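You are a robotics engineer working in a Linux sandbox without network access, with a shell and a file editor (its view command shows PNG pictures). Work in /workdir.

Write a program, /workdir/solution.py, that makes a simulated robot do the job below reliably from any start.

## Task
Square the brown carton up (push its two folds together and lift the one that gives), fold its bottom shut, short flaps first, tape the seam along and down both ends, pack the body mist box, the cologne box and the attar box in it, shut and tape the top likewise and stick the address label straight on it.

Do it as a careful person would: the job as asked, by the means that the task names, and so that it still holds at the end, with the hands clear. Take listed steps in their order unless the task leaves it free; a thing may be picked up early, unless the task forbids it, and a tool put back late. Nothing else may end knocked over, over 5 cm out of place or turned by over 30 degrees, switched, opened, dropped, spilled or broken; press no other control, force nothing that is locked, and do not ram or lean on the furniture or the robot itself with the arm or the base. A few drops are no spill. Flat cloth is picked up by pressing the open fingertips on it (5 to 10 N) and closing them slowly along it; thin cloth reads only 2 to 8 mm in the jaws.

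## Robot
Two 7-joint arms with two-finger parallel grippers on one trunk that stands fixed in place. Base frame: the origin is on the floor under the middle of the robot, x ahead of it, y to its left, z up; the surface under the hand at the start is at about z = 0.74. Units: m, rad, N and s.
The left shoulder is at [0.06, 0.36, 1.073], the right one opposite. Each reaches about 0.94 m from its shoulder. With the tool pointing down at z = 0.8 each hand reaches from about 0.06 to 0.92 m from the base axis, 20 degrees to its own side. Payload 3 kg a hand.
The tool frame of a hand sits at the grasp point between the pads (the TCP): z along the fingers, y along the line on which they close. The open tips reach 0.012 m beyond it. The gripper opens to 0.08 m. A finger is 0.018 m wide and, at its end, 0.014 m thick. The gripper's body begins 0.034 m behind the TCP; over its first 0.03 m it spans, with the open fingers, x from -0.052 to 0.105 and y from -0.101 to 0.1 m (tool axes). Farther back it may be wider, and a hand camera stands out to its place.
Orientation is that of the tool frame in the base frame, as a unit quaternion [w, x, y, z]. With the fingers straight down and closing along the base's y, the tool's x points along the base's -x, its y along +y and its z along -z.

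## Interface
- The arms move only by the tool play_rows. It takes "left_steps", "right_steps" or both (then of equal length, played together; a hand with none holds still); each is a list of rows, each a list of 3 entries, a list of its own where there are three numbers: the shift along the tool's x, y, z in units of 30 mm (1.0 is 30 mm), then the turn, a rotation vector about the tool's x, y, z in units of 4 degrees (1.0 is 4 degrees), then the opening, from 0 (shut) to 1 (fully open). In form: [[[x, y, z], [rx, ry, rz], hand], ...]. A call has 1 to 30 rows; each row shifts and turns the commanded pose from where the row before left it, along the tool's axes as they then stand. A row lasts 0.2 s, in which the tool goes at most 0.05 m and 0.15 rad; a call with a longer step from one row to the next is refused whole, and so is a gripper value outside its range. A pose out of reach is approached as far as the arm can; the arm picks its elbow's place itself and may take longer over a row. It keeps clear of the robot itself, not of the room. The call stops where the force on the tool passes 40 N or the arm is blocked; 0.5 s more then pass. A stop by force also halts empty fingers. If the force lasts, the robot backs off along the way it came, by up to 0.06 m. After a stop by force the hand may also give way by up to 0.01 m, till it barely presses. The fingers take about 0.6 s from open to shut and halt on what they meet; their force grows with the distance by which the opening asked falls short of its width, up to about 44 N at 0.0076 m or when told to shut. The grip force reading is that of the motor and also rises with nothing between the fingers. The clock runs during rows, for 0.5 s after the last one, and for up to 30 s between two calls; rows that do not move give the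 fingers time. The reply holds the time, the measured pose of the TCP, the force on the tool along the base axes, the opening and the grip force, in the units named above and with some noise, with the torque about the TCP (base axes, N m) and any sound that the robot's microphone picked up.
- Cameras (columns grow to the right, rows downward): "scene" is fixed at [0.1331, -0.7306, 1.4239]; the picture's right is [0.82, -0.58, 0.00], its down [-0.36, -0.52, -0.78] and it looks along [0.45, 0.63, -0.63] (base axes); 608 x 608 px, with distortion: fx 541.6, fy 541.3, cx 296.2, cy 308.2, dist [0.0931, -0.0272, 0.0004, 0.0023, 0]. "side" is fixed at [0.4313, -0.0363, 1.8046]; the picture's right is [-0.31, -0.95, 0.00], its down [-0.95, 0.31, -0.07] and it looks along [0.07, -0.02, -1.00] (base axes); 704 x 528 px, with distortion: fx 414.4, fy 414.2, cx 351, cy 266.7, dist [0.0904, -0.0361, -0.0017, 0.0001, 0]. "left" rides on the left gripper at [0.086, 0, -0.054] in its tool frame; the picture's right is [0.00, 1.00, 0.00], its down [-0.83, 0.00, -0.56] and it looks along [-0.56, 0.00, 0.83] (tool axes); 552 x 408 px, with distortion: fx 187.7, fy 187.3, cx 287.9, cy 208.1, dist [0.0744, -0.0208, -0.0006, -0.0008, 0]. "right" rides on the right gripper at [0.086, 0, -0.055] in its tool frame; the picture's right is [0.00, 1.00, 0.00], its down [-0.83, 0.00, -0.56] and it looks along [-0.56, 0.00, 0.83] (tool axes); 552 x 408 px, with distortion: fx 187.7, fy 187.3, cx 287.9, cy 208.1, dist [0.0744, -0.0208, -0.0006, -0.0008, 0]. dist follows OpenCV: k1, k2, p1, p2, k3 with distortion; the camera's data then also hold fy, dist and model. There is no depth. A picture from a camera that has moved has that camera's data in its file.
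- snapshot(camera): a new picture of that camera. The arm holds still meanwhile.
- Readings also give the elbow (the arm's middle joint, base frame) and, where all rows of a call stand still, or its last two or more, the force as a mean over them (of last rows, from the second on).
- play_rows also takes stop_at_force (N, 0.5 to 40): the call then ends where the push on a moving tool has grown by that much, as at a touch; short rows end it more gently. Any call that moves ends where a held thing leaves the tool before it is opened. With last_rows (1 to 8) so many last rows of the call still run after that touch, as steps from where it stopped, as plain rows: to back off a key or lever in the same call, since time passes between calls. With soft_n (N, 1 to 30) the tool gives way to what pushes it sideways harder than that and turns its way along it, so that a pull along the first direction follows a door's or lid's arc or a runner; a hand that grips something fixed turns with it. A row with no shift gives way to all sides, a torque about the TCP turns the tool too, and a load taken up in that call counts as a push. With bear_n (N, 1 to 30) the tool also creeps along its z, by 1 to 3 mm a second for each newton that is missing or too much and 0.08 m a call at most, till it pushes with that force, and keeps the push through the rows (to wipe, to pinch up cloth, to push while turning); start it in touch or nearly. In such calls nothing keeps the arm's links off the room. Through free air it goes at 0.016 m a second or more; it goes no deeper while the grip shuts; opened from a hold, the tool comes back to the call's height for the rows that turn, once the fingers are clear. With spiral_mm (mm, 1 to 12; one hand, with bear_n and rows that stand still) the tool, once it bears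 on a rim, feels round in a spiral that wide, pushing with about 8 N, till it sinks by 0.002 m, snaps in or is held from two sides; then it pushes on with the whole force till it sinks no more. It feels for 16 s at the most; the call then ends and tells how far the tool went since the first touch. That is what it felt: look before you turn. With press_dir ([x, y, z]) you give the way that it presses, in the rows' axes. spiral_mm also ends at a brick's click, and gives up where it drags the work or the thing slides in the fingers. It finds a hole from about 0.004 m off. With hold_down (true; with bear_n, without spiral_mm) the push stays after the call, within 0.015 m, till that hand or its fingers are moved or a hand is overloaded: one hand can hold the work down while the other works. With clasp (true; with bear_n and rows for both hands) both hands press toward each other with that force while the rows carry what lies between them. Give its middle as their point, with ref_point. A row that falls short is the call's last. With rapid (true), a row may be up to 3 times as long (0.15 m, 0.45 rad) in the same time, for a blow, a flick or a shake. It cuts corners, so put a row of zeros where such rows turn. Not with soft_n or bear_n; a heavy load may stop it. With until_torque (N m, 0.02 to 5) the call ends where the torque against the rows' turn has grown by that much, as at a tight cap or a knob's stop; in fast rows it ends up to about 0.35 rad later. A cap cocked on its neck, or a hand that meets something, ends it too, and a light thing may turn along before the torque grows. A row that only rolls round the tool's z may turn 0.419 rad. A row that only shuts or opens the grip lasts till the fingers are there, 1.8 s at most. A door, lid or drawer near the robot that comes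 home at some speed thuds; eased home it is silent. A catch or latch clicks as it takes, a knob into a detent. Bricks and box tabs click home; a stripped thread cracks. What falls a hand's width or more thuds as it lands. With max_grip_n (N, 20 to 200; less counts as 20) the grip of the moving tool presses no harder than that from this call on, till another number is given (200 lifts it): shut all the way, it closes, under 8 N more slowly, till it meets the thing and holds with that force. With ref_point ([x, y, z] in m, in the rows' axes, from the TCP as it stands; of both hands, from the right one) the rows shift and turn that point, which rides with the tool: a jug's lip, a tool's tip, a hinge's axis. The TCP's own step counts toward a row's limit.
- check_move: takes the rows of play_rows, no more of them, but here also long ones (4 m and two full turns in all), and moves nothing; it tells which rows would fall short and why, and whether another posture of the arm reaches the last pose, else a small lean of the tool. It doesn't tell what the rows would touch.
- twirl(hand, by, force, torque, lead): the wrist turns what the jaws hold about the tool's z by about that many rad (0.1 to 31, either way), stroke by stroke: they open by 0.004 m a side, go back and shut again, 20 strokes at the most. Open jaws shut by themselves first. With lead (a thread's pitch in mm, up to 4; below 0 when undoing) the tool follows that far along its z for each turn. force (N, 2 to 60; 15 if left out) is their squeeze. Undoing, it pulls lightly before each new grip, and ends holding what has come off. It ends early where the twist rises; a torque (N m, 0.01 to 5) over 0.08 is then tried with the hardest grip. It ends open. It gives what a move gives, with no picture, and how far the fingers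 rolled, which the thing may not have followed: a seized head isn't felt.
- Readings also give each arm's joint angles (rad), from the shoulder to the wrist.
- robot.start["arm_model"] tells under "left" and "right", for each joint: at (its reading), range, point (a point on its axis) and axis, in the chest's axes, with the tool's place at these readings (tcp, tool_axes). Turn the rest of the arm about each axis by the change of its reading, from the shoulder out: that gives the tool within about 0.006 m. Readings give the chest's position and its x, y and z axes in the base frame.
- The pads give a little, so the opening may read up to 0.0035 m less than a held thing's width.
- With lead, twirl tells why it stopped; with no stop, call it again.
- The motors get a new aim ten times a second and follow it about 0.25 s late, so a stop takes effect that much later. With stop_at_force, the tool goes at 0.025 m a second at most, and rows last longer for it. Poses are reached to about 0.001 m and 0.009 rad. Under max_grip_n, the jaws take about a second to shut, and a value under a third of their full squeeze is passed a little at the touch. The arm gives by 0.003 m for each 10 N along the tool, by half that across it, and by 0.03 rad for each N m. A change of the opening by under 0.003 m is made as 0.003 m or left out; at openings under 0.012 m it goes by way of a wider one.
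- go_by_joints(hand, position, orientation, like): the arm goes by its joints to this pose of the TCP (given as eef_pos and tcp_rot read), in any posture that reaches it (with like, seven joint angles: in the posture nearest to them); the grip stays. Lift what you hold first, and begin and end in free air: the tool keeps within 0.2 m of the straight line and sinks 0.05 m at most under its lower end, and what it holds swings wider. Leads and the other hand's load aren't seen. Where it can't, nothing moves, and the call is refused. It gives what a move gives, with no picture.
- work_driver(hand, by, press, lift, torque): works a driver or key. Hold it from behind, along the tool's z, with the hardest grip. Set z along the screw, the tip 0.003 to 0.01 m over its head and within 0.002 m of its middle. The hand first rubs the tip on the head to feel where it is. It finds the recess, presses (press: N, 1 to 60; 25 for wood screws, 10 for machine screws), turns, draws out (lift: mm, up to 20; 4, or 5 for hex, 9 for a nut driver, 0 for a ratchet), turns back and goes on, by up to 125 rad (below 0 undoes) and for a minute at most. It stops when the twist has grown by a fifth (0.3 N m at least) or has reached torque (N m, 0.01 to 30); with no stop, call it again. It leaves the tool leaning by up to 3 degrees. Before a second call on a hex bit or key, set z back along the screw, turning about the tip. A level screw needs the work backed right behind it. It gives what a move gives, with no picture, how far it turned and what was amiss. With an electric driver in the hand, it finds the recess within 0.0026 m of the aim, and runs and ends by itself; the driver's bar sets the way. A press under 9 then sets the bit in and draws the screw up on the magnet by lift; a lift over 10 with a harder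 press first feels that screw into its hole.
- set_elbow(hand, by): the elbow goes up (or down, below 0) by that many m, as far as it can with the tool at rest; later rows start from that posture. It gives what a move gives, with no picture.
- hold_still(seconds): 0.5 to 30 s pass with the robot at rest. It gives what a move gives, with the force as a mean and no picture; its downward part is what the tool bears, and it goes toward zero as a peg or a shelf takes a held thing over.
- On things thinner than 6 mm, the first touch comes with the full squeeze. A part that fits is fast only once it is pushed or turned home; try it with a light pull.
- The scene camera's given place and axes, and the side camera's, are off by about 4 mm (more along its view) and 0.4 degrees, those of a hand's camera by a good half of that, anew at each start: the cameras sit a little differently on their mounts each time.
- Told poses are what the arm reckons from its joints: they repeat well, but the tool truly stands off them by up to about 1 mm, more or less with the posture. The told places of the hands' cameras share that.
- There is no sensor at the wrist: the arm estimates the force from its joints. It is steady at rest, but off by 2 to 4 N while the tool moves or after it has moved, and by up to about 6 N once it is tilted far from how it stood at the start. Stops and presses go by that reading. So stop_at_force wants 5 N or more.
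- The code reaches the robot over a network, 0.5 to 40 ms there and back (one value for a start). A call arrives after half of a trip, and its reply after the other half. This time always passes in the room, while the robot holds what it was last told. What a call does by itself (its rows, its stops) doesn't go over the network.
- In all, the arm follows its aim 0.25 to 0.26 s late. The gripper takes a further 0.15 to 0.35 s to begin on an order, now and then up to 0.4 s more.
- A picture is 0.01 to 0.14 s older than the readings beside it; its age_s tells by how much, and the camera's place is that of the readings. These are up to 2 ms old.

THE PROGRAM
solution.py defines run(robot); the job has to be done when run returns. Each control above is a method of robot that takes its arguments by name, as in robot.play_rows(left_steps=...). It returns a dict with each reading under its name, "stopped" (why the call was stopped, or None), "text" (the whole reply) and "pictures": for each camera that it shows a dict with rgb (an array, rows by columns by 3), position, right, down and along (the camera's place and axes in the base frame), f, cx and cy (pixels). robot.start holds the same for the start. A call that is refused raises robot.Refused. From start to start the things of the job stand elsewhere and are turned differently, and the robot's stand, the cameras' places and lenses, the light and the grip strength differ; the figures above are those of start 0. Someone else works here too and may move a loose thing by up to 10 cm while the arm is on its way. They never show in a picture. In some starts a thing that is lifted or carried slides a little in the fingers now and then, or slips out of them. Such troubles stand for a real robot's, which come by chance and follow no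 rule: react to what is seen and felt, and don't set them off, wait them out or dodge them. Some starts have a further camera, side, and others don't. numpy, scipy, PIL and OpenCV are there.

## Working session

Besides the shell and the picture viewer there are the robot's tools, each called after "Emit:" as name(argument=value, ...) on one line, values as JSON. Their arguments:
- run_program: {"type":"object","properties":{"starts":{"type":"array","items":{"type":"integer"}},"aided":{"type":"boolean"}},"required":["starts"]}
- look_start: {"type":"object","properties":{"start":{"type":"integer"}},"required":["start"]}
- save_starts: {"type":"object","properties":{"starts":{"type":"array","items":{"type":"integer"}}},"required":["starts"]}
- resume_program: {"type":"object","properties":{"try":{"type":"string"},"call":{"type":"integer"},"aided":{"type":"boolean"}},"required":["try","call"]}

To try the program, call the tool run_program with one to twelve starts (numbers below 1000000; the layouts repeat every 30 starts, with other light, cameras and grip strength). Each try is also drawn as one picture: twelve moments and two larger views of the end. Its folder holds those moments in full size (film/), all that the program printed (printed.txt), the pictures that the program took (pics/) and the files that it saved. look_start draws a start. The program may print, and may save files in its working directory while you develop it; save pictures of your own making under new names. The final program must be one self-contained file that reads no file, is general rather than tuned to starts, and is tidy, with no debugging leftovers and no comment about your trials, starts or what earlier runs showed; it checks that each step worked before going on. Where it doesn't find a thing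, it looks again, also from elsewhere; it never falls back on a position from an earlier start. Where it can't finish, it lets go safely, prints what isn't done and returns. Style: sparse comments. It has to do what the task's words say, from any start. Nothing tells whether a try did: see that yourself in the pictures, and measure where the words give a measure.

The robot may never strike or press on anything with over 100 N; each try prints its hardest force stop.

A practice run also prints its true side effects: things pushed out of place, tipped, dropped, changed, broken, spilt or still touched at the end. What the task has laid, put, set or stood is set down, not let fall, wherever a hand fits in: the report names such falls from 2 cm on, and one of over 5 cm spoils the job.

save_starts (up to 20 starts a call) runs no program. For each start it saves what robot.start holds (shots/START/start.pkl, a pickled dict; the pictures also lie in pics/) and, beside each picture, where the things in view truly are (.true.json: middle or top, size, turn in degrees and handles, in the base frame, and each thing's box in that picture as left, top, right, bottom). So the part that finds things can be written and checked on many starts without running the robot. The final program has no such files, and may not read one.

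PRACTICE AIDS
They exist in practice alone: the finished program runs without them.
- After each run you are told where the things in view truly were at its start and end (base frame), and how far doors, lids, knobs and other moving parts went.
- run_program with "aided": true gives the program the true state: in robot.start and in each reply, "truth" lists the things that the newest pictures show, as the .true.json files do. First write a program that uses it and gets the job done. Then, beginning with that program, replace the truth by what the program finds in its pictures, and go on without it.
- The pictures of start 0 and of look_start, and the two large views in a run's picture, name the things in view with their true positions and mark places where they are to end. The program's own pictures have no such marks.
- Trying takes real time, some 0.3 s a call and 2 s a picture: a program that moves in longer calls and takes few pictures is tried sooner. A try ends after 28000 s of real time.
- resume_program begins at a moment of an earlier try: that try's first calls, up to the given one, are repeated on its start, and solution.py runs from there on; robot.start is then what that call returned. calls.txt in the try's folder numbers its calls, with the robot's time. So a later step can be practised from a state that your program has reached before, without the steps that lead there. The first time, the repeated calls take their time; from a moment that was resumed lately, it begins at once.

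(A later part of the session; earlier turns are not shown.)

```bash
cd /workdir && sed -n 304,368p src/j_job.py; cat src/h_scene.py
```

```text
                self.homes.setdefault(name, place)
                arms.move(**{hand: lifting(place, grip, arms.squeeze(hand))}, speed=0.04, spin=0.5)
                return grip
        raise Failed(f"the {name} could not be taken")

    def take_box(self, name, grips):
        def choose_grip():
            score, grip = self.best_grip(name, grips)
            need(score > -0.3 or grips is PARKING_GRIPS, f"the {name} lies where it cannot be taken for packing")
            return grip

        self.homes.pop(name, None)
        return self.take(L, name, choose_grip, 0.07, (0.031, 0.057), 20)

    def check_load(self, hand):
        name, width, _ = self.loads[hand]
        need(self.arms.width(hand) > width - 0.007, f"the {name} slipped out of the fingers")

    def carry(self, hand, goal):
        """Carries the hand's load no higher than it takes to clear the other things."""
        arms, name = self.arms, self.loads[hand][0]
        way, shape, blocks = arms.swing(hand, goal), WITH_BOX if name in BOXES else WITH_GUN, self.scene.around(name)
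        for level in np.arange(TABLE + 0.1, HIGH + 0.05, 0.035):
            heights = np.linspace(max(level, way[0][2, 3]), max(level, goal[2, 3]), len(way))
            if clearance(moved(list(map(at_height, way, heights)), shape), blocks) > 0.015:
                break
        arms.reach(**{hand: goal}, level=level)
        self.check_load(hand)

    def put(self, hand, place):
        arms, (name, _, grip) = self.arms, self.loads[hand]
        way = lifting(place, grip, arms.squeeze(hand))[::-1]
        self.carry(hand, way[0])
        arms.move(**{hand: way}, speed=0.04, spin=0.5)
        arms.feel(8, **{hand: above(place @ grip, -0.001)})
        self.check_load(hand)
        arms.grip([hand], arms.width(hand) + 0.02)
        self.scene.places[name] = place
        del self.homes[name], self.loads[hand]
        arms.rise(hand, level=TABLE + 0.15)

    # ------------------------------------------------------------ squaring up

    def look_at_flat(self):
        def hands_at(place):
            middle = place[:3, 3]
            return {h: viewing(np.clip(middle + (-0.04, 0.17 * SIDE[h], 0.36), (0.38, -9, 0), (0.62, 9, 9)),
                               middle + (0.03, 0.03 * SIDE[h], 0), X) for h in HANDS}
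        return self.hover("flat carton", hands_at)

    def lay_out(self):
        """Slides the flat carton to where both folds can be reached."""
        arms, scene = self.arms, self.scene
        frames = vec(*(flat_pose(scene.near + x, y, TABLE, yaw)
                       for x, y, yaw in grid((0.1, 0.125, 0.15, 0.18, 0.22), np.arange(-0.25, 0.11, 0.04), (-100, -90, -80))))
        for _ in range(4):
            start = goal = self.look_at_flat()
            scores, score = scene.rate(frames, SQUEEZING, RISING_SHAPE), scene.rate(start, SQUEEZING, RISING_SHAPE)[0]
            if score < 0.5 * scores.max() or abs(yaw_of(start) + 92) > 16:
                goal = frames[np.argmax(scores - detours(start, frames))]
            way = scene.way(start, goal, FLAT_SHAPE)
            self.rooms["flat"] = np.vstack([room_for(goal, SQUEEZING), moved(start if goal is start else way, FLAT_SHAPE)])
            before = arms.last["clock"]
            self.make_room()
            if goal is start:


# ---------------------------------------------------------------- the scene

class Scene:
    """Where the things are, as the hand cameras last saw them."""

    def __init__(self, arms):
        self.arms = arms
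        self.places, self.mounts = {}, {}
        self.near, self.left, self.top = XS[0], YS[-1], None
        self.carton, self.skew, self.flaps = None, 0.0, np.zeros(4)

    def shoot(self, *hands):
        pictures = []
        for hand in hands:
            data = self.arms.robot.snapshot(camera=hand)["pictures"][hand]
            picture = Picture(data, self.arms.measured(hand), self.arms.width(hand))
            if len(self.mounts.setdefault(hand, [])) < 3 and self.arms.width(hand) > 0.0795:
                self.mounts[hand] += mount_errors(picture)
            pictures.append(picture.correct(np.median(self.mounts[hand] or [0 * X], 0)))
        return pictures

    def see_table(self, pictures):
        bare = ndimage.binary_opening(plan_view(pictures, "table", 0) > 0.4, iterations=2)
        parts, count = ndimage.label(bare)
        if not count:
            raise Failed("the table was not found")
        bare = parts == np.bincount(parts[bare]).argmax()
        self.near = np.percentile(XS[bare.argmax(0)[bare.any(0)]], 30)
        self.left = np.percentile(YS[::-1][bare[:, ::-1].argmax(1)[bare.any(1)]], 60)
        self.top = cv2.fillConvexPoly(np.uint8(bare), cv2.convexHull(cv2.findNonZero(np.uint8(bare))), 1) > 0

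    def see(self, name, pictures, within=9.0):
        """Searches for a thing within that distance of where it was, and measures it. True if it is there."""
        allowed = (XS[:, None] > self.near) & (YS < self.left) & (self.top | (name in ("label", "leaflet")))
        if name in self.places:
            allowed &= near_to(self.places[name], within)
        if name in BOXES and GUN in self.places:
            allowed &= ~near_to(self.places[GUN] @ shift(-0.04), 0.12)
        fallen = name == GUN and name in self.places and len(pictures) > 1
        place, quality = fallen_gun(pictures, allowed & (YS < 0.3)) if fallen else lying_thing(name, pictures, allowed)
        if quality < 0.35:
            return False
        self.places[name] = place
        if name == "label":
            self.places["feeder"] = place
        return True

    def still_there(self, name, hand):
        place, (_, _, colour, faces) = self.places[name], LOOKS[name]

        def slid(x, y, yaw):
            return apply(shift(x, y) @ turn(Z, yaw, place[:3, 3]) @ place, faces)

        (x, y, yaw), quality = fit([(p, colour, slid) for p in self.shoot(hand)], (0, 0, 0), (0.01, 0.01, 10))
        return quality > 0.3 and math.hypot(x, y) < 0.008 and abs(yaw) < 6

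    def between_hands(self, flat):
        """Whether each hand, low over its fold, sees card where the flat carton's end should be."""
        ends = [apply(flat, grid(end * vec(0.1, 0.125, 0.15), np.linspace(-0.108, 0.108, 5), [0.01])) for end in (-1, 1)]
        sights = [picture.shows("card", points) for picture, points in zip(self.shoot(*HANDS), ends)]
        return all(has.sum() > 0.85 * clear.sum() for has, clear in sights)

    def survey(self, names, hands=HANDS):
        """Looks over the table from one place after another until all these things are found."""
        pictures, missing = [], list(names)
        for k, (x, *sides) in enumerate(((0.42, 0.2, -0.36), (0.56, 0.36, -0.56), (0.62, 0.1, -0.25), (0.4, 0, -0.65))):
            ahead = max(0.1, self.near + 0.3 - x)
            self.arms.reach(**{h: viewing((x, y, 1.2), (x + ahead, 0.85 * y, TABLE), X)
                               for h, y in zip(HANDS, sides) if h in hands}, grip=0.08)
            pictures += self.shoot(*hands)
            if not self.places:
                self.see_table(pictures)
            if k > (2 if GUN in missing and GUN in self.places else 0):
                missing = [name for name in missing if not self.see(name, pictures)]
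                if not set(missing) - {"leaflet"}:
                    return
        raise Failed("not found: " + ", ".join(missing))

    def see_carton(self, pictures):
        rim = self.carton[2, 3]
        sightings = [(p, "card", standing(rim)) for p in pictures]
        yaw = yaw_of(self.carton)
        found = spot(pictures, plain_patches("card", OUTER, 0, rim - TABLE), yaw + np.arange(-40, 41, 8), near_to(self.carton, 0.15))
        guesses = [(*guess, self.skew, *self.flaps) for guess in ((*self.carton[:2, 3], yaw), found[0])]
        (x, y, yaw, skew, *flaps), quality = best_fit(sightings, guesses, (0.008, 0.008, 4, 4, 12, 12, 12, 12))
        if quality > 0.5:
            self.carton, self.skew, self.flaps = flat_pose(x, y, rim, yaw), skew, vec(*flaps)
        return quality > 0.5

    def measure_carton(self, hands=HANDS):
        """Looks at the standing carton from its sides, and notes what else has moved."""
        pictures = []
        for ahead, aside, height in (0.08, 0.27, 0.4), (0.2, 0.2, 0.4), (0.1, 0.3, 0.5):
            middle = vec(*self.carton[:2, 3], TABLE + 0.06)
            eyes = {h: vec(np.clip(middle[0] + ahead, 0.45, 0.68), middle[1] + SIDE[h] * (aside + 0.05 * (len(hands) == 1)), TABLE + height) for h in hands}
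            self.arms.reach(**{h: viewing(eye, middle + Z * 0.08, middle - eye + Z * height) for h, eye in eyes.items()}, grip=0.08)
            pictures += self.shoot(*hands)
            if len(pictures) > 1 and self.see_carton(pictures):
                return pictures
        raise Failed("the carton does not stand as it should")

    def is_taped(self):
        """Looks from both ends whether the seam and the end walls' middles are more orange than the card beside them."""
        views = {}
        for hand, out in zip(HANDS, (-X, X)):
            frames = vec(*(self.carton @ turn(Z, yaw, out * 0.1) @ tips_at(out * 0.13 + Z * height, out, tilt)
                           for height, tilt, yaw in grid((0.035, 0.07), (10, -10), (0, 30, -30))))
            scores = self.rate(frames, [{hand: (pose(), hand_shape(0.08))}], blocks=self.blocks())
            views[hand] = frames[np.minimum(scores, 0.7).argmax()]
        self.arms.reach(**views, grip=0.08)
        line = [(along, 0, SHUT) for along in np.linspace(-0.09, 0.09, 10)]
        line += [(end * OUTER[0], 0, z) for end in (-1, 1) for z in (-0.008, -0.026)]
        points = apply(self.carton, vec(*line)[:, None] + np.outer((-0.04, -0.008, 0, 0.008, 0.04), Y))
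        warmth = vec(*(p.warmth(points) for p in self.shoot(*HANDS)))
        contrast = np.median(warmth[..., 1:4], -1) - warmth[..., ::4].mean(-1)
        # The tape may glare in one of the two views.
        return min(*contrast[:, :10].max(0), *contrast[0, 10:12], *contrast[1, 12:]) > 0.1

    def is_packed(self, name):
        inside = apply(self.carton, grid(np.linspace(-0.09, 0.09, 19), np.linspace(-0.06, 0.06, 13), [TABLE - UPRIGHT + 0.04]))
        for aside in 0, -0.06:
            self.arms.reach(self.carton @ viewing((aside, aside - 0.04, 0.27), (0, 0, 0), Y), grip=0.08)
            if share(self.shoot(L), BOXES[name], inside).mean() > 0.05:
                return True
        return False

    def see_label(self, frame):
        """Looks down on the carton. How the label lies in the frame where it is expected, or None if it is not there."""
        self.arms.reach(self.carton @ viewing((0, -0.08, 0.26), (0, 0.03, 0), Y), grip=0.08, level=TABLE + 0.3)
        picture, = self.shoot(L)
        if share([picture], "white", apply(frame, grid(*np.outer(LABEL, np.linspace(-0.8, 0.8, 7))))).mean() < 0.4:
            return None
        outline = rectangle(LABEL, 0)[None]
        (x, y, yaw), quality = fit([(picture, "white", lambda x, y, yaw: apply(frame @ flat_pose(x, y, 0, yaw), outline))],
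                                   (0, 0, 0), (0.01, 0.01, 10))
        return flat_pose(x, y, 0, yaw) if quality > 0.45 else pose()

    def blocks(self, *without):
        return [(place @ middle, half) for name, place in self.places.items() if name not in without
                for middle, half in BULK.get(name, [])] + ARM_BASES

    def around(self, name):
        return self.blocks(name) + ([] if self.carton is None else carton_blocks(self.carton, self.flaps))

    def rate(self, frames, keys, body=None, blocks=None):
        """How well the keys, given in each of the frames, are reached clear of the things and the other arm. 1 is ample."""
        frames = np.reshape(frames, (-1, 4, 4))
        blocks = self.blocks("flat carton", *BOXES) if blocks is None else blocks
        shape = np.vstack([room_for(pose(), keys)] + ([] if body is None else [body]))
        scores = np.minimum(1, [clearance(moved(frame, shape), blocks) / 0.015 for frame in frames])
        for key in keys:
            hopeful, links = scores > -1, []
            if not hopeful.any():
                break
            for hand, (t, _) in key.items():
                joints, margins = self.arms.chains[hand].postures(frames[hopeful] @ t)
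                scores[hopeful] = np.minimum(scores[hopeful], margins / 0.25)
                links.append(self.arms.chains[hand].links(joints))
            if len(links) == 2:
                apart = np.linalg.norm(links[0][:, :, None] - links[1][:, None], axis=3)
                apart[:, :4, :4] = 1
                scores[hopeful] = np.minimum(scores[hopeful], (apart.min((1, 2)) - GIRTH) / 0.025)
        return np.maximum(scores, -1)

    def way(self, start, goal, body):
        """A way along the table, bowed toward the robot as far as it takes to pass the things."""
        blocks = self.blocks("flat carton", *BOXES)
        ways = [[shift(-bow * sin(180 * f)) @ blend(start, goal, f) for f in np.linspace(0, 1, 13)] for bow in (0, 0.025, 0.05, 0.08)]
        return max(ways, key=lambda way: min(0.012, clearance(moved(way[1:-1], body), blocks)))

    def best_stand(self, rim, yaws, merit):
        """Where on the table the carton stands best: first coarsely, then finely."""
        options = coarse = grid((0.008, 0.025, 0.045, 0.07, 0.1, 0.13), np.arange(-0.29, min(0.26, self.left - 0.13), 0.03), yaws)
        for _ in range(2):
            frames = vec(*(flat_pose(self.near + 0.1 * abs(cos(yaw)) + 0.07 * abs(sin(yaw)) + x, y, rim, yaw)
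                           for x, y, yaw in options))
            best = np.argsort(-merit(frames))[:5]
            options = np.vstack(options[best, None] + grid((-0.01, 0, 0.01), (-0.011, 0, 0.011), (-3, 0, 3)))
            options = np.clip(options, coarse.min(0), coarse.max(0))
        return frames[best[0]]

    def parking(self, name, grip, room, later):
        """A spot of bare table outside the room, where the box can be put with that grip and later be taken from."""
        blocks = self.around(name)
        room = room[room[:, 2] - room[:, 3] < TABLE + 0.06]
        on_table = ndimage.binary_erosion(self.top & (XS[:, None] > self.near) & (YS < self.left), iterations=13)
        frames = vec(*(flat_pose(XS[i], YS[j], TABLE, yaw) for i, j in 6 * np.argwhere(on_table[::6, ::6])
                       if XS[i] < 0.93 and YS[j] > 0 for yaw in range(0, 360, 45)))
        frames = frames[self.arms.chains[L].postures(above(frames @ grip, 0.2))[1] > 0.1]
        scores = vec(*(min(clearance(room, [(t @ shift(z=BOX[2]), BOX)]), clearance(moved(t, BOX_SHAPE), blocks)) for t in frames))
        best = np.argsort(-scores)[:max(100, np.sum(scores > 0.025))]
        frames, scores = frames[best], (scores[best] - 0.01) / 0.025
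        again = np.max([self.rate(frames @ g, AT_BOX, blocks=self.blocks(name, "flat carton") + later) for g in PACKING_GRIPS], 0)
        scores = np.min([scores, again, self.rate(frames @ grip, AT_BOX, blocks=blocks)], 0)
        return frames[np.argmax(np.interp(scores, (-1, 0.5, 0.9), (-6, 0, 0.2)) + frames[:, 1, 3] + 0.3 * frames[:, 0, 3])]


def lying_thing(name, pictures, allowed):
    """Where a thing lies and how well that fits. A box on its narrow side is placed by its top."""
    patches, yaws, colour, faces = LOOKS[name]
    guess, score = spot(pictures, patches, yaws, allowed)
    if score < (0.25 if name in BOXES else 0.6):
        return None, 0

    def measure(shape, height):
        guesses = [guess + Z * by for by in ((0, -45, 45, 90) if name in BOXES else (0,))]
        (x, y, yaw), quality = best_fit([(p, colour, lying(shape)) for p in pictures], guesses, (0.01, 0.01, 10))
        return flat_pose(x, y, height, yaw), quality

    found = measure(faces, TABLE)
    if name in BOXES and found[1] < 0.7:
        on_side = measure(cuboid(BOX[[0, 2, 1]] * (1, 1, 0), 0, 2 * BOX[1]), TABLE + 2 * (BOX[1] - BOX[2]))
        if on_side[1] > max(0.6, found[1] + 0.2):
            return on_side
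    return found


def fallen_gun(pictures, allowed):
    """The gun's pose on any side, flat or propped up. Its handle is measured; the rest is where it hides the table."""
    finds = []
    body = np.vstack([disc(HUB - Z * z, 0.053) for z in (0, 0.046)] + [disc(ROLLER + Z * z, 0.01) for z in (-0.022, 0.022)])

    def middle(x, y, yaw, z, pitch):
        return flat_pose(x, y, TABLE + z, yaw) @ turn(Y, pitch)

    def handle(half, *values):
        return apply(middle(*values), cuboid(vec(half, 0.011, 0), -0.012, 0.012))

    for height, pitch in (0.025, 0), (0.045, -22), (0.05, 0), (0.075, 20), (0.12, 28), (0.165, 50):
        patches = [("red", weight / 3, height - x * sin(pitch), (patch(-0.021, 0.021, -0.01, 0.01) + (x, y)) * (cos(pitch), 1))
                   for x in (-0.043, 0, 0.043) for y, weight in ((0, 1), (0.028, -0.5), (-0.028, -0.5))]
        guess, score = spot(pictures, patches, range(-180, 180, 6), allowed)
        (half, *values), quality = fit([(p, "red", handle) for p in pictures], (0.06, *guess, height, pitch),
                                       (0.01, 0.01, 0.01, 10, 0.01, 5))
        for yaw, roll in grid((0, 180), range(0, 360, 90)):
            place = middle(*values) @ turn(Z, yaw) @ turn(X, roll) @ pose(X * (0.0646 - half) - HANDLE)
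            card, table = (share(pictures, colour, apply(place, body)).mean() for colour in ("card", "table"))
            likely = score > 0.45 and allowed[near_to(place @ pose(HUB), 0.02)].any()
            finds.append((place, likely * ((score + quality + card) / 2 - table)))
    return max(finds, key=lambda find: find[1])


def near_to(place, radius):
    return np.hypot(XS[:, None] - place[0, 3], YS - place[1, 3]) < radius


def detours(start, frames):
    return vec(*(d + 0.1 * a for d, a in (gap(start, frame) for frame in frames)))


def carton_blocks(carton, flaps):
    spread = FLAP * np.sin(np.radians(np.maximum(0, np.negative(flaps)))).reshape(2, 2).max(1)
    return [(carton @ shift(z=-0.1), OUTER + Z * 0.1), (carton @ shift(z=FLAP / 2), OUTER + (*spread, FLAP / 2))]
```

```bash
cd /workdir && cat src/f_cam.py src/g_looks.py
```

```text
# ---------------------------------------------------------------- pictures

CAMERA_IN_TOOL = pose((0.086, 0, -0.054), axes((-0.562, 0, 0.827), Y))
TABLE_TINT = vec(-0.19, -0.18)
CELL = 0.005
XS, YS = np.arange(0.1, 1.15, CELL), np.arange(-0.95, 0.65, CELL)


class Picture:
    """A hand camera's picture, sorted into the colours of the things."""

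    def __init__(self, data, tool, opening):
        self.tool, self.opening = tool, opening
        self.at = np.array(data["position"], float)
        self.axes = np.column_stack([data["right"], data["down"], data["along"]]).astype(float)
        self.focal, self.centre = vec(data["f"], data.get("fy", data["f"])), vec(data["cx"], data["cy"])
        self.dist = np.asarray(data.get("dist", np.zeros(5)), float)
        fingers = grid([0.008], np.outer((-1, 1), opening / 2 + vec(0.005, 0.008)).flat, np.linspace(-0.02, 0.006, 9))
        masks = colours(data["rgb"], self.project(apply(tool, fingers)))
        self.masks = {name: cv2.GaussianBlur(np.float32(mask), (0, 0), 0.8) for name, mask in masks.items()}
        self.planes = np.moveaxis(np.float32(data["rgb"]), 2, 0)
        self.clear = np.ones(data["rgb"].shape[:2], np.float32)

    def correct(self, mount_error):
        """Puts the camera where it truly is and blanks out the gripper."""
        self.at += self.tool[:3, :3] @ mount_error
        finger = np.vstack([grid([-0.011, 0.011], [-0.002, 0.018], [0.014]), grid([-0.016, 0.016], [0, 0.035], [-0.036])])
        body = grid([-0.02, 0.02], np.linspace(-0.1, 0.1, 9), [-0.031, -0.06])
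        finger += Y * self.opening / 2
        for part in finger, finger * (1, -1, 1), body:
            cv2.fillConvexPoly(self.clear, cv2.convexHull(np.int32(self.project(apply(self.tool, part)))), 0)
        return self

    def project(self, points):
        q = (np.asarray(points, float) - self.at) @ self.axes
        x, y = np.moveaxis(q[..., :2] / np.maximum(q[..., 2:], 0.01), -1, 0)
        r2 = np.minimum(x * x + y * y, ((self.centre / self.focal) ** 2).sum())
        k1, k2, p1, p2, k3 = self.dist
        gain = 1 + r2 * (k1 + r2 * (k2 + r2 * k3)) + 2 * np.clip(p1 * y + p2 * x, -0.1, 0.1)
        return np.stack([x * gain + p2 * r2, y * gain + p1 * r2], -1) * self.focal + self.centre

    def shows(self, colour, points):
        """For each point, how much it has the colour and whether it is in view."""
        pixels = self.project(points)
        clear = pick(self.clear, pixels)
        return pick(self.masks[colour], pixels) * clear, clear

    def warmth(self, points):
        red, _, blue = (pick(cv2.GaussianBlur(plane, (0, 0), 1.5), self.project(points)) for plane in self.planes)
        return np.log((red + 2) / (blue + 2))


def pick(image, pixels):
    return ndimage.map_coordinates(image, [pixels[..., 1], pixels[..., 0]], order=1)


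def colours(rgb, fingers):
    """The cast is taken from the pixels of the grey fingers, then more exactly from the table."""
    logs = np.log(cv2.GaussianBlur(np.float32(rgb), (0, 0), 0.8) + 2)
    tint = logs[..., :2] - logs[..., 1:]
    tint -= [np.median(pick(tint[..., k], fingers)) - 0.01 for k in (0, 1)]
    light = logs[..., 1] - math.log(120)
    for radius in 0.12, 0.07, 0.05:
        table = np.linalg.norm(tint - TABLE_TINT, axis=2) < radius
        if table.mean() > 0.02:
            tint -= np.median(tint[table], 0) - TABLE_TINT
            light -= np.median(light[table])
    hue, strength = np.degrees(np.arctan2(tint[..., 1], tint[..., 0])), np.linalg.norm(tint, axis=2)
    from_table = np.linalg.norm(tint - TABLE_TINT, axis=2)

    def like(low, high, least):
        return (low < hue) & (hue < high) & (strength > least)

    def filled(mask):
        return cv2.morphologyEx(np.uint8(mask), cv2.MORPH_CLOSE, np.ones((5, 5)))

    def glossy(mask, sheen=False):
        core = ndimage.binary_opening(mask | sheen, iterations=2)
        return ndimage.binary_dilation(core, iterations=10, mask=filled(mask | glints | shade))

    printed = cv2.morphologyEx(light, cv2.MORPH_TOPHAT, np.ones((7, 7))) > 0.12
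    glints = (from_table > 0.1) & (printed | (strength < 0.25) & (light > 0))
    shade = (from_table > 0.16) & (strength < 0.25) & (light < -0.6)
    grey = strength < 0.15
    return {"table": from_table < 0.085, "card": like(42, 73, 0.24), "tape": like(48, 73, 0.6), "red": like(-8, 25, 0.5),
            "crimson": glossy(like(-35, 22, 0.25)), "yellow": glossy(like(74, 110, 0.2)),
            "navy": glossy(like(-150, -85, 0.18) & (from_table > 0.11), like(-118, -60, 0.06) & glints),
            "white": filled(grey & (light > 0)), "dark": grey & (light < -0.05), "black": grey & (light < -0.3)}


def viewing(eye, target, fingers):
    """The tool pose whose camera looks from eye at target, with the fingers on the given side."""
    along = unit(np.subtract(target, eye))
    return pose(eye, axes(along, np.cross(fingers, along))) @ inv(CAMERA_IN_TOOL)


def share(pictures, colour, points):
    """For each point, the share of the pictures that show the colour there."""
    has, clear = np.sum([p.shows(colour, points) for p in pictures], 0)
    return has / np.maximum(clear, 1)


def plan_view(pictures, colour, height, xs=XS, ys=YS):
    return share(pictures, colour, np.stack(np.broadcast_arrays(xs[:, None], ys, TABLE + height), -1))


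def spot(pictures, patches, yaws, allowed):
    """Searches the allowed cells for patches of (colour, weight, height, points). Returns x, y, yaw and the score."""
    if not allowed.any():
        return np.zeros(3), 0.0
    cells = math.ceil(max(np.linalg.norm(p[3], axis=1).max() for p in patches) / CELL)
    window = tuple(slice(max(0, k.min() - cells), k.max() + cells + 1) for k in np.nonzero(allowed))
    xs, ys = XS[window[0]], YS[window[1]]
    views = {key: plan_view(pictures, *key, xs, ys) for key in {(colour, height) for colour, _, height, _ in patches}}
    bins = (np.arange(-cells, cells + 2) - 0.5) * CELL
    best = -9, 0, 0, 0
    for yaw in yaws:
        score = np.where(allowed[window], 0, -9.0)
        for colour, weight, height, points in patches:
            kernel = np.histogram2d(*(rot(Z, yaw)[:2, :2] @ points.T), bins)[0] * weight / len(points)
            score += cv2.filter2D(views[colour, height], -1, kernel, borderType=cv2.BORDER_CONSTANT)
        i, j = np.unravel_index(score.argmax(), score.shape)
        best = max(best, (score[i, j], xs[i], ys[j], yaw))
    return vec(*best[1:]), best[0]


def rims(faces):
    along = np.linspace(0.04, 0.96, 14)[:, None]
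    return faces[:, :, None] * (1 - along) + np.roll(faces, -1, 1)[:, :, None] * along


def outline_errors(picture, colour, faces, variants, reach):
    """Along the outline of some quadrangles: how far out the colour ends, whether it does, and how variants move it."""
    pixels = picture.project(rims(faces))
    tangents = np.gradient(pixels, axis=2)
    normals = tangents[..., ::-1] * (1, -1) / (np.linalg.norm(tangents, axis=-1, keepdims=True) + 1e-9)
    normals *= np.sign(((pixels - pixels.mean((1, 2), keepdims=True)) * normals).sum((2, 3), keepdims=True))
    outside = picture.clear.copy()
    for face, corners in zip(pixels, picture.project(faces)):
        cv2.fillPoly(outside, [np.int32(np.concatenate([corners[:, None], face], 1).reshape(-1, 2).round())], 0)
    use = (pick(outside, pixels + 2 * normals) > 0.7) & (pick(outside, pixels + 4 * normals) > 0.9)
    use &= (pick(picture.clear, pixels - 4 * normals) > 0.9) & (np.linalg.norm(tangents, axis=-1) > 0.4)
    steps = np.arange(-reach - 3, reach + 3.1, 0.5)
    across = pixels[use][:, None] + normals[use][:, None] * steps[:, None]
    fall = -ndimage.gaussian_filter1d(pick(picture.masks[colour], across), 2.5, order=1, mode="nearest")
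    rows, at = np.arange(len(fall)), (fall * (1 - 0.5 * np.abs(steps) / reach))[:, 5:-5].argmax(1) + 5
    change = ndimage.gaussian_filter1d([pick(plane, across) for plane in picture.planes], 1.5, order=1, mode="nearest")
    contrast, errors = np.maximum(0, (change * change[:, rows, at, None]).sum(0)) ** 2 + 1e-9, steps[at]
    for _ in range(2):
        weights = contrast * np.exp(-0.5 * ((steps - errors[:, None]) / 1.8) ** 2)
        errors = weights @ steps / weights.sum(1)
    found = (fall[rows, at] > 0.06) & (pick(picture.clear, pixels[use] + normals[use] * (errors[:, None] + 2)) > 0.9)
    moves = [((picture.project(rims(v)) - pixels) * normals).sum(-1)[use] for v in variants]
    return np.column_stack([errors, found, *moves])


def fit(sightings, guess, spread):
    """Fits outlines, each given as (picture, colour, shape(*values)). Returns the values and the share that fits."""
    guess, spread = np.asarray(guess, float), np.asarray(spread, float)
    change, quality = np.zeros(len(guess) + 1), 0.0
    for reach in 18, 10, 5, 3:
        values = guess + change[:-1] * spread
        rows = [outline_errors(picture, colour, shape(*values), [shape(*(values + d)) for d in np.diag(spread / 20)], reach)
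                for picture, colour, shape in sightings]
        if sum(map(len, rows)) < 30:
            return guess, 0.0
        rows = np.vstack(rows)
        slopes = np.column_stack([rows[:, 2:] * 20, np.full(len(rows), 0.5)])
        wanted, left = rows[:, 0] + slopes @ change, rows[:, 0]
        for width in reach * np.geomspace(0.8, 0.3, 5):
            weighted = slopes.T * rows[:, 1] / (1 + (left / width) ** 2) ** 2
            change = np.linalg.solve(weighted @ slopes + 2 * np.eye(len(change)), weighted @ wanted)
            left = wanted - slopes @ change
        quality = np.mean(rows[:, 1] * (np.abs(left) < 1.6))
    return guess + change[:-1] * spread, quality


def best_fit(sightings, guesses, spread):
    return max((fit(sightings, guess, spread) for guess in guesses), key=lambda result: result[1])


def mount_errors(picture):
    """How far the camera is off its told place on the tool, if the pads of the open fingers show it well."""
    error, quality = fit([(picture, "black", lambda *e: apply(picture.tool, PADS - e))], (0, 0, 0), (0.003, 0.003, 0.003))
    return [error] if quality > 0.5 else []


# ---------------------------------------------------------------- how the things look

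def patch(x0, x1, y0, y1):
    return grid(np.arange(x0 + 0.001, x1, 0.003), np.arange(y0 + 0.001, y1, 0.003))


def frame_patch(half, width):
    points = patch(-half[0] - width, half[0] + width, -half[1] - width, half[1] + width)
    return points[(np.abs(points) > half[:2]).any(1)]


def ring_patch(centre, inner, outer):
    points = patch(-outer, outer, -outer, outer)
    radius = np.linalg.norm(points, axis=1)
    return points[(inner <= radius) & (radius < outer)] + centre[:2]


def plain_patches(colour, half, *heights):
    return [(colour, sign / len(heights), height, points) for height in heights
            for sign, points in ((1, patch(-half[0], half[0], -half[1], half[1])), (-1, frame_patch(half, 0.015)))]


def sleeve(foot, top):
    return np.stack([foot, np.roll(foot, -1, 0), np.roll(top, -1, 0), top], 1)


def cuboid(half, low, high):
    return np.vstack([sleeve(rectangle(half, low), rectangle(half, high)), [rectangle(half, high)]])


def disc(centre, radius):
    rim = vec(*((cos(a), sin(a), 0) for a in range(0, 360, 18))) * radius + centre
    return np.stack([rim[:9], rim[1:10], rim[18:9:-1], rim[:10:-1]], 1)


def lying(faces):
    return lambda x, y, yaw: apply(flat_pose(x, y, TABLE, yaw), faces)


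def standing(rim):
    """The walls and the four upper flaps of the carton, whose end walls may be skewed."""
    def shape(x, y, yaw, skew, *flaps):
        faces = list(sleeve(rectangle(OUTER, TABLE - rim), rectangle(OUTER, CARD / 2)))
        for out, angle in zip(SIDES, flaps):
            along = np.cross(Z, out) * (INNER - 0.003)
            faces.append([on_flap(out, angle, r, CARD / 2) + along * s for r, s in ((0, -1), (0, 1), (FLAP, 1), (FLAP, -1))])
        return apply(flat_pose(x, y, rim, yaw), np.array(faces) @ vec(X, (-sin(skew), cos(skew), 0), Z))
    return shape


PADS = np.vstack([cuboid(vec(0.0078, 0.0052, 0), -0.0051, 0.011) + (-0.0005, y, 0) for y in (-0.045, 0.045)])
BOXES = {"body mist box": "crimson", "cologne box": "yellow", "attar box": "navy"}
# For each thing: the patches and yaws to search for, and the colour and faces of its outline.
LOOKS = {
    "flat carton": (plain_patches("card", FLAT, 0.006), range(-180, 0, 5), "card",
                    cuboid(FLAT, 0, 0.009) + X * 0.002),
    GUN: ([("red", 0.4, 0.035, patch(-0.153, -0.025, -0.028, -0.007)), ("red", 0.3, HUB[2], ring_patch(HUB, 0, 0.036)),
                  ("card", 0.3, HUB[2], ring_patch(HUB, 0.039, 0.055))], range(-180, 180, 6), "red",
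                 np.vstack([cuboid(vec(0.0646, 0.0106, 0), -0.013, 0.013) + HANDLE, disc(HUB, 0.0367)])),
    "label": ([("white", 0.5, FEEDER, patch(-0.038, 0.038, -0.04, 0.04)),
               ("dark", 0.5, FEEDER, np.vstack([patch(-0.06, 0.06, 0.043, 0.1), patch(-0.06, -0.042, -0.01, 0.043),
                                               patch(0.042, 0.06, -0.01, 0.043)]))],
              range(-270, 90, 6), "white", rectangle(LABEL, FEEDER)[None]),
    "leaflet": ([("white", 0.4, 0.008, patch(-0.21, 0.21, -0.093, -0.086)), ("table", 0.3, 0, patch(-0.21, 0.21, -0.11, -0.1)),
                 ("white", 0.3, 0.06, patch(-0.21, 0.21, -0.06, -0.045))], range(-130, -50, 3), "white",
                vec(((-0.21, -0.0965, 0), (0.21, -0.0965, 0), (0.21, 0.0965, 0.265), (-0.21, 0.0965, 0.265)))),
    **{name: (plain_patches(colour, BOX, 0, 0.036), range(-90, 90, 9), colour, cuboid(BOX, 0, 0.036))
       for name, colour in BOXES.items()}}
# The room that each thing takes: blocks, given by their middle and half size.
BULK = {"flat carton": [(shift(z=0.005), FLAT + 0.005)],
        GUN: [(shift(-0.088, -0.0175, 0.022), (0.066, 0.012, 0.022)), (shift(0.036, 0.003, 0.029), (0.052, 0.06, 0.029)),
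                     (shift(0.115, -0.03, 0.029), (0.04, 0.033, 0.029))],
        "feeder": [(shift(0, 0.043, FEEDER / 2), (0.06, 0.059, FEEDER / 2)), (shift(z=FEEDER), LABEL + 0.002)],
        "leaflet": [(shift(0, 0.016, 0.121) @ turn(X, -36), (0.21, 0.02, 0.17))],
        **{name: [(shift(z=BOX[2]), BOX)] for name in BOXES}}
ARM_BASES = [(shift(0.06, y, z), half) for y in (-0.36, 0.36)
             for z, half in ((0.9, (0.07, 0.07, 0.25)), (1.073, (0.07, 0.135, 0.075)))]
```

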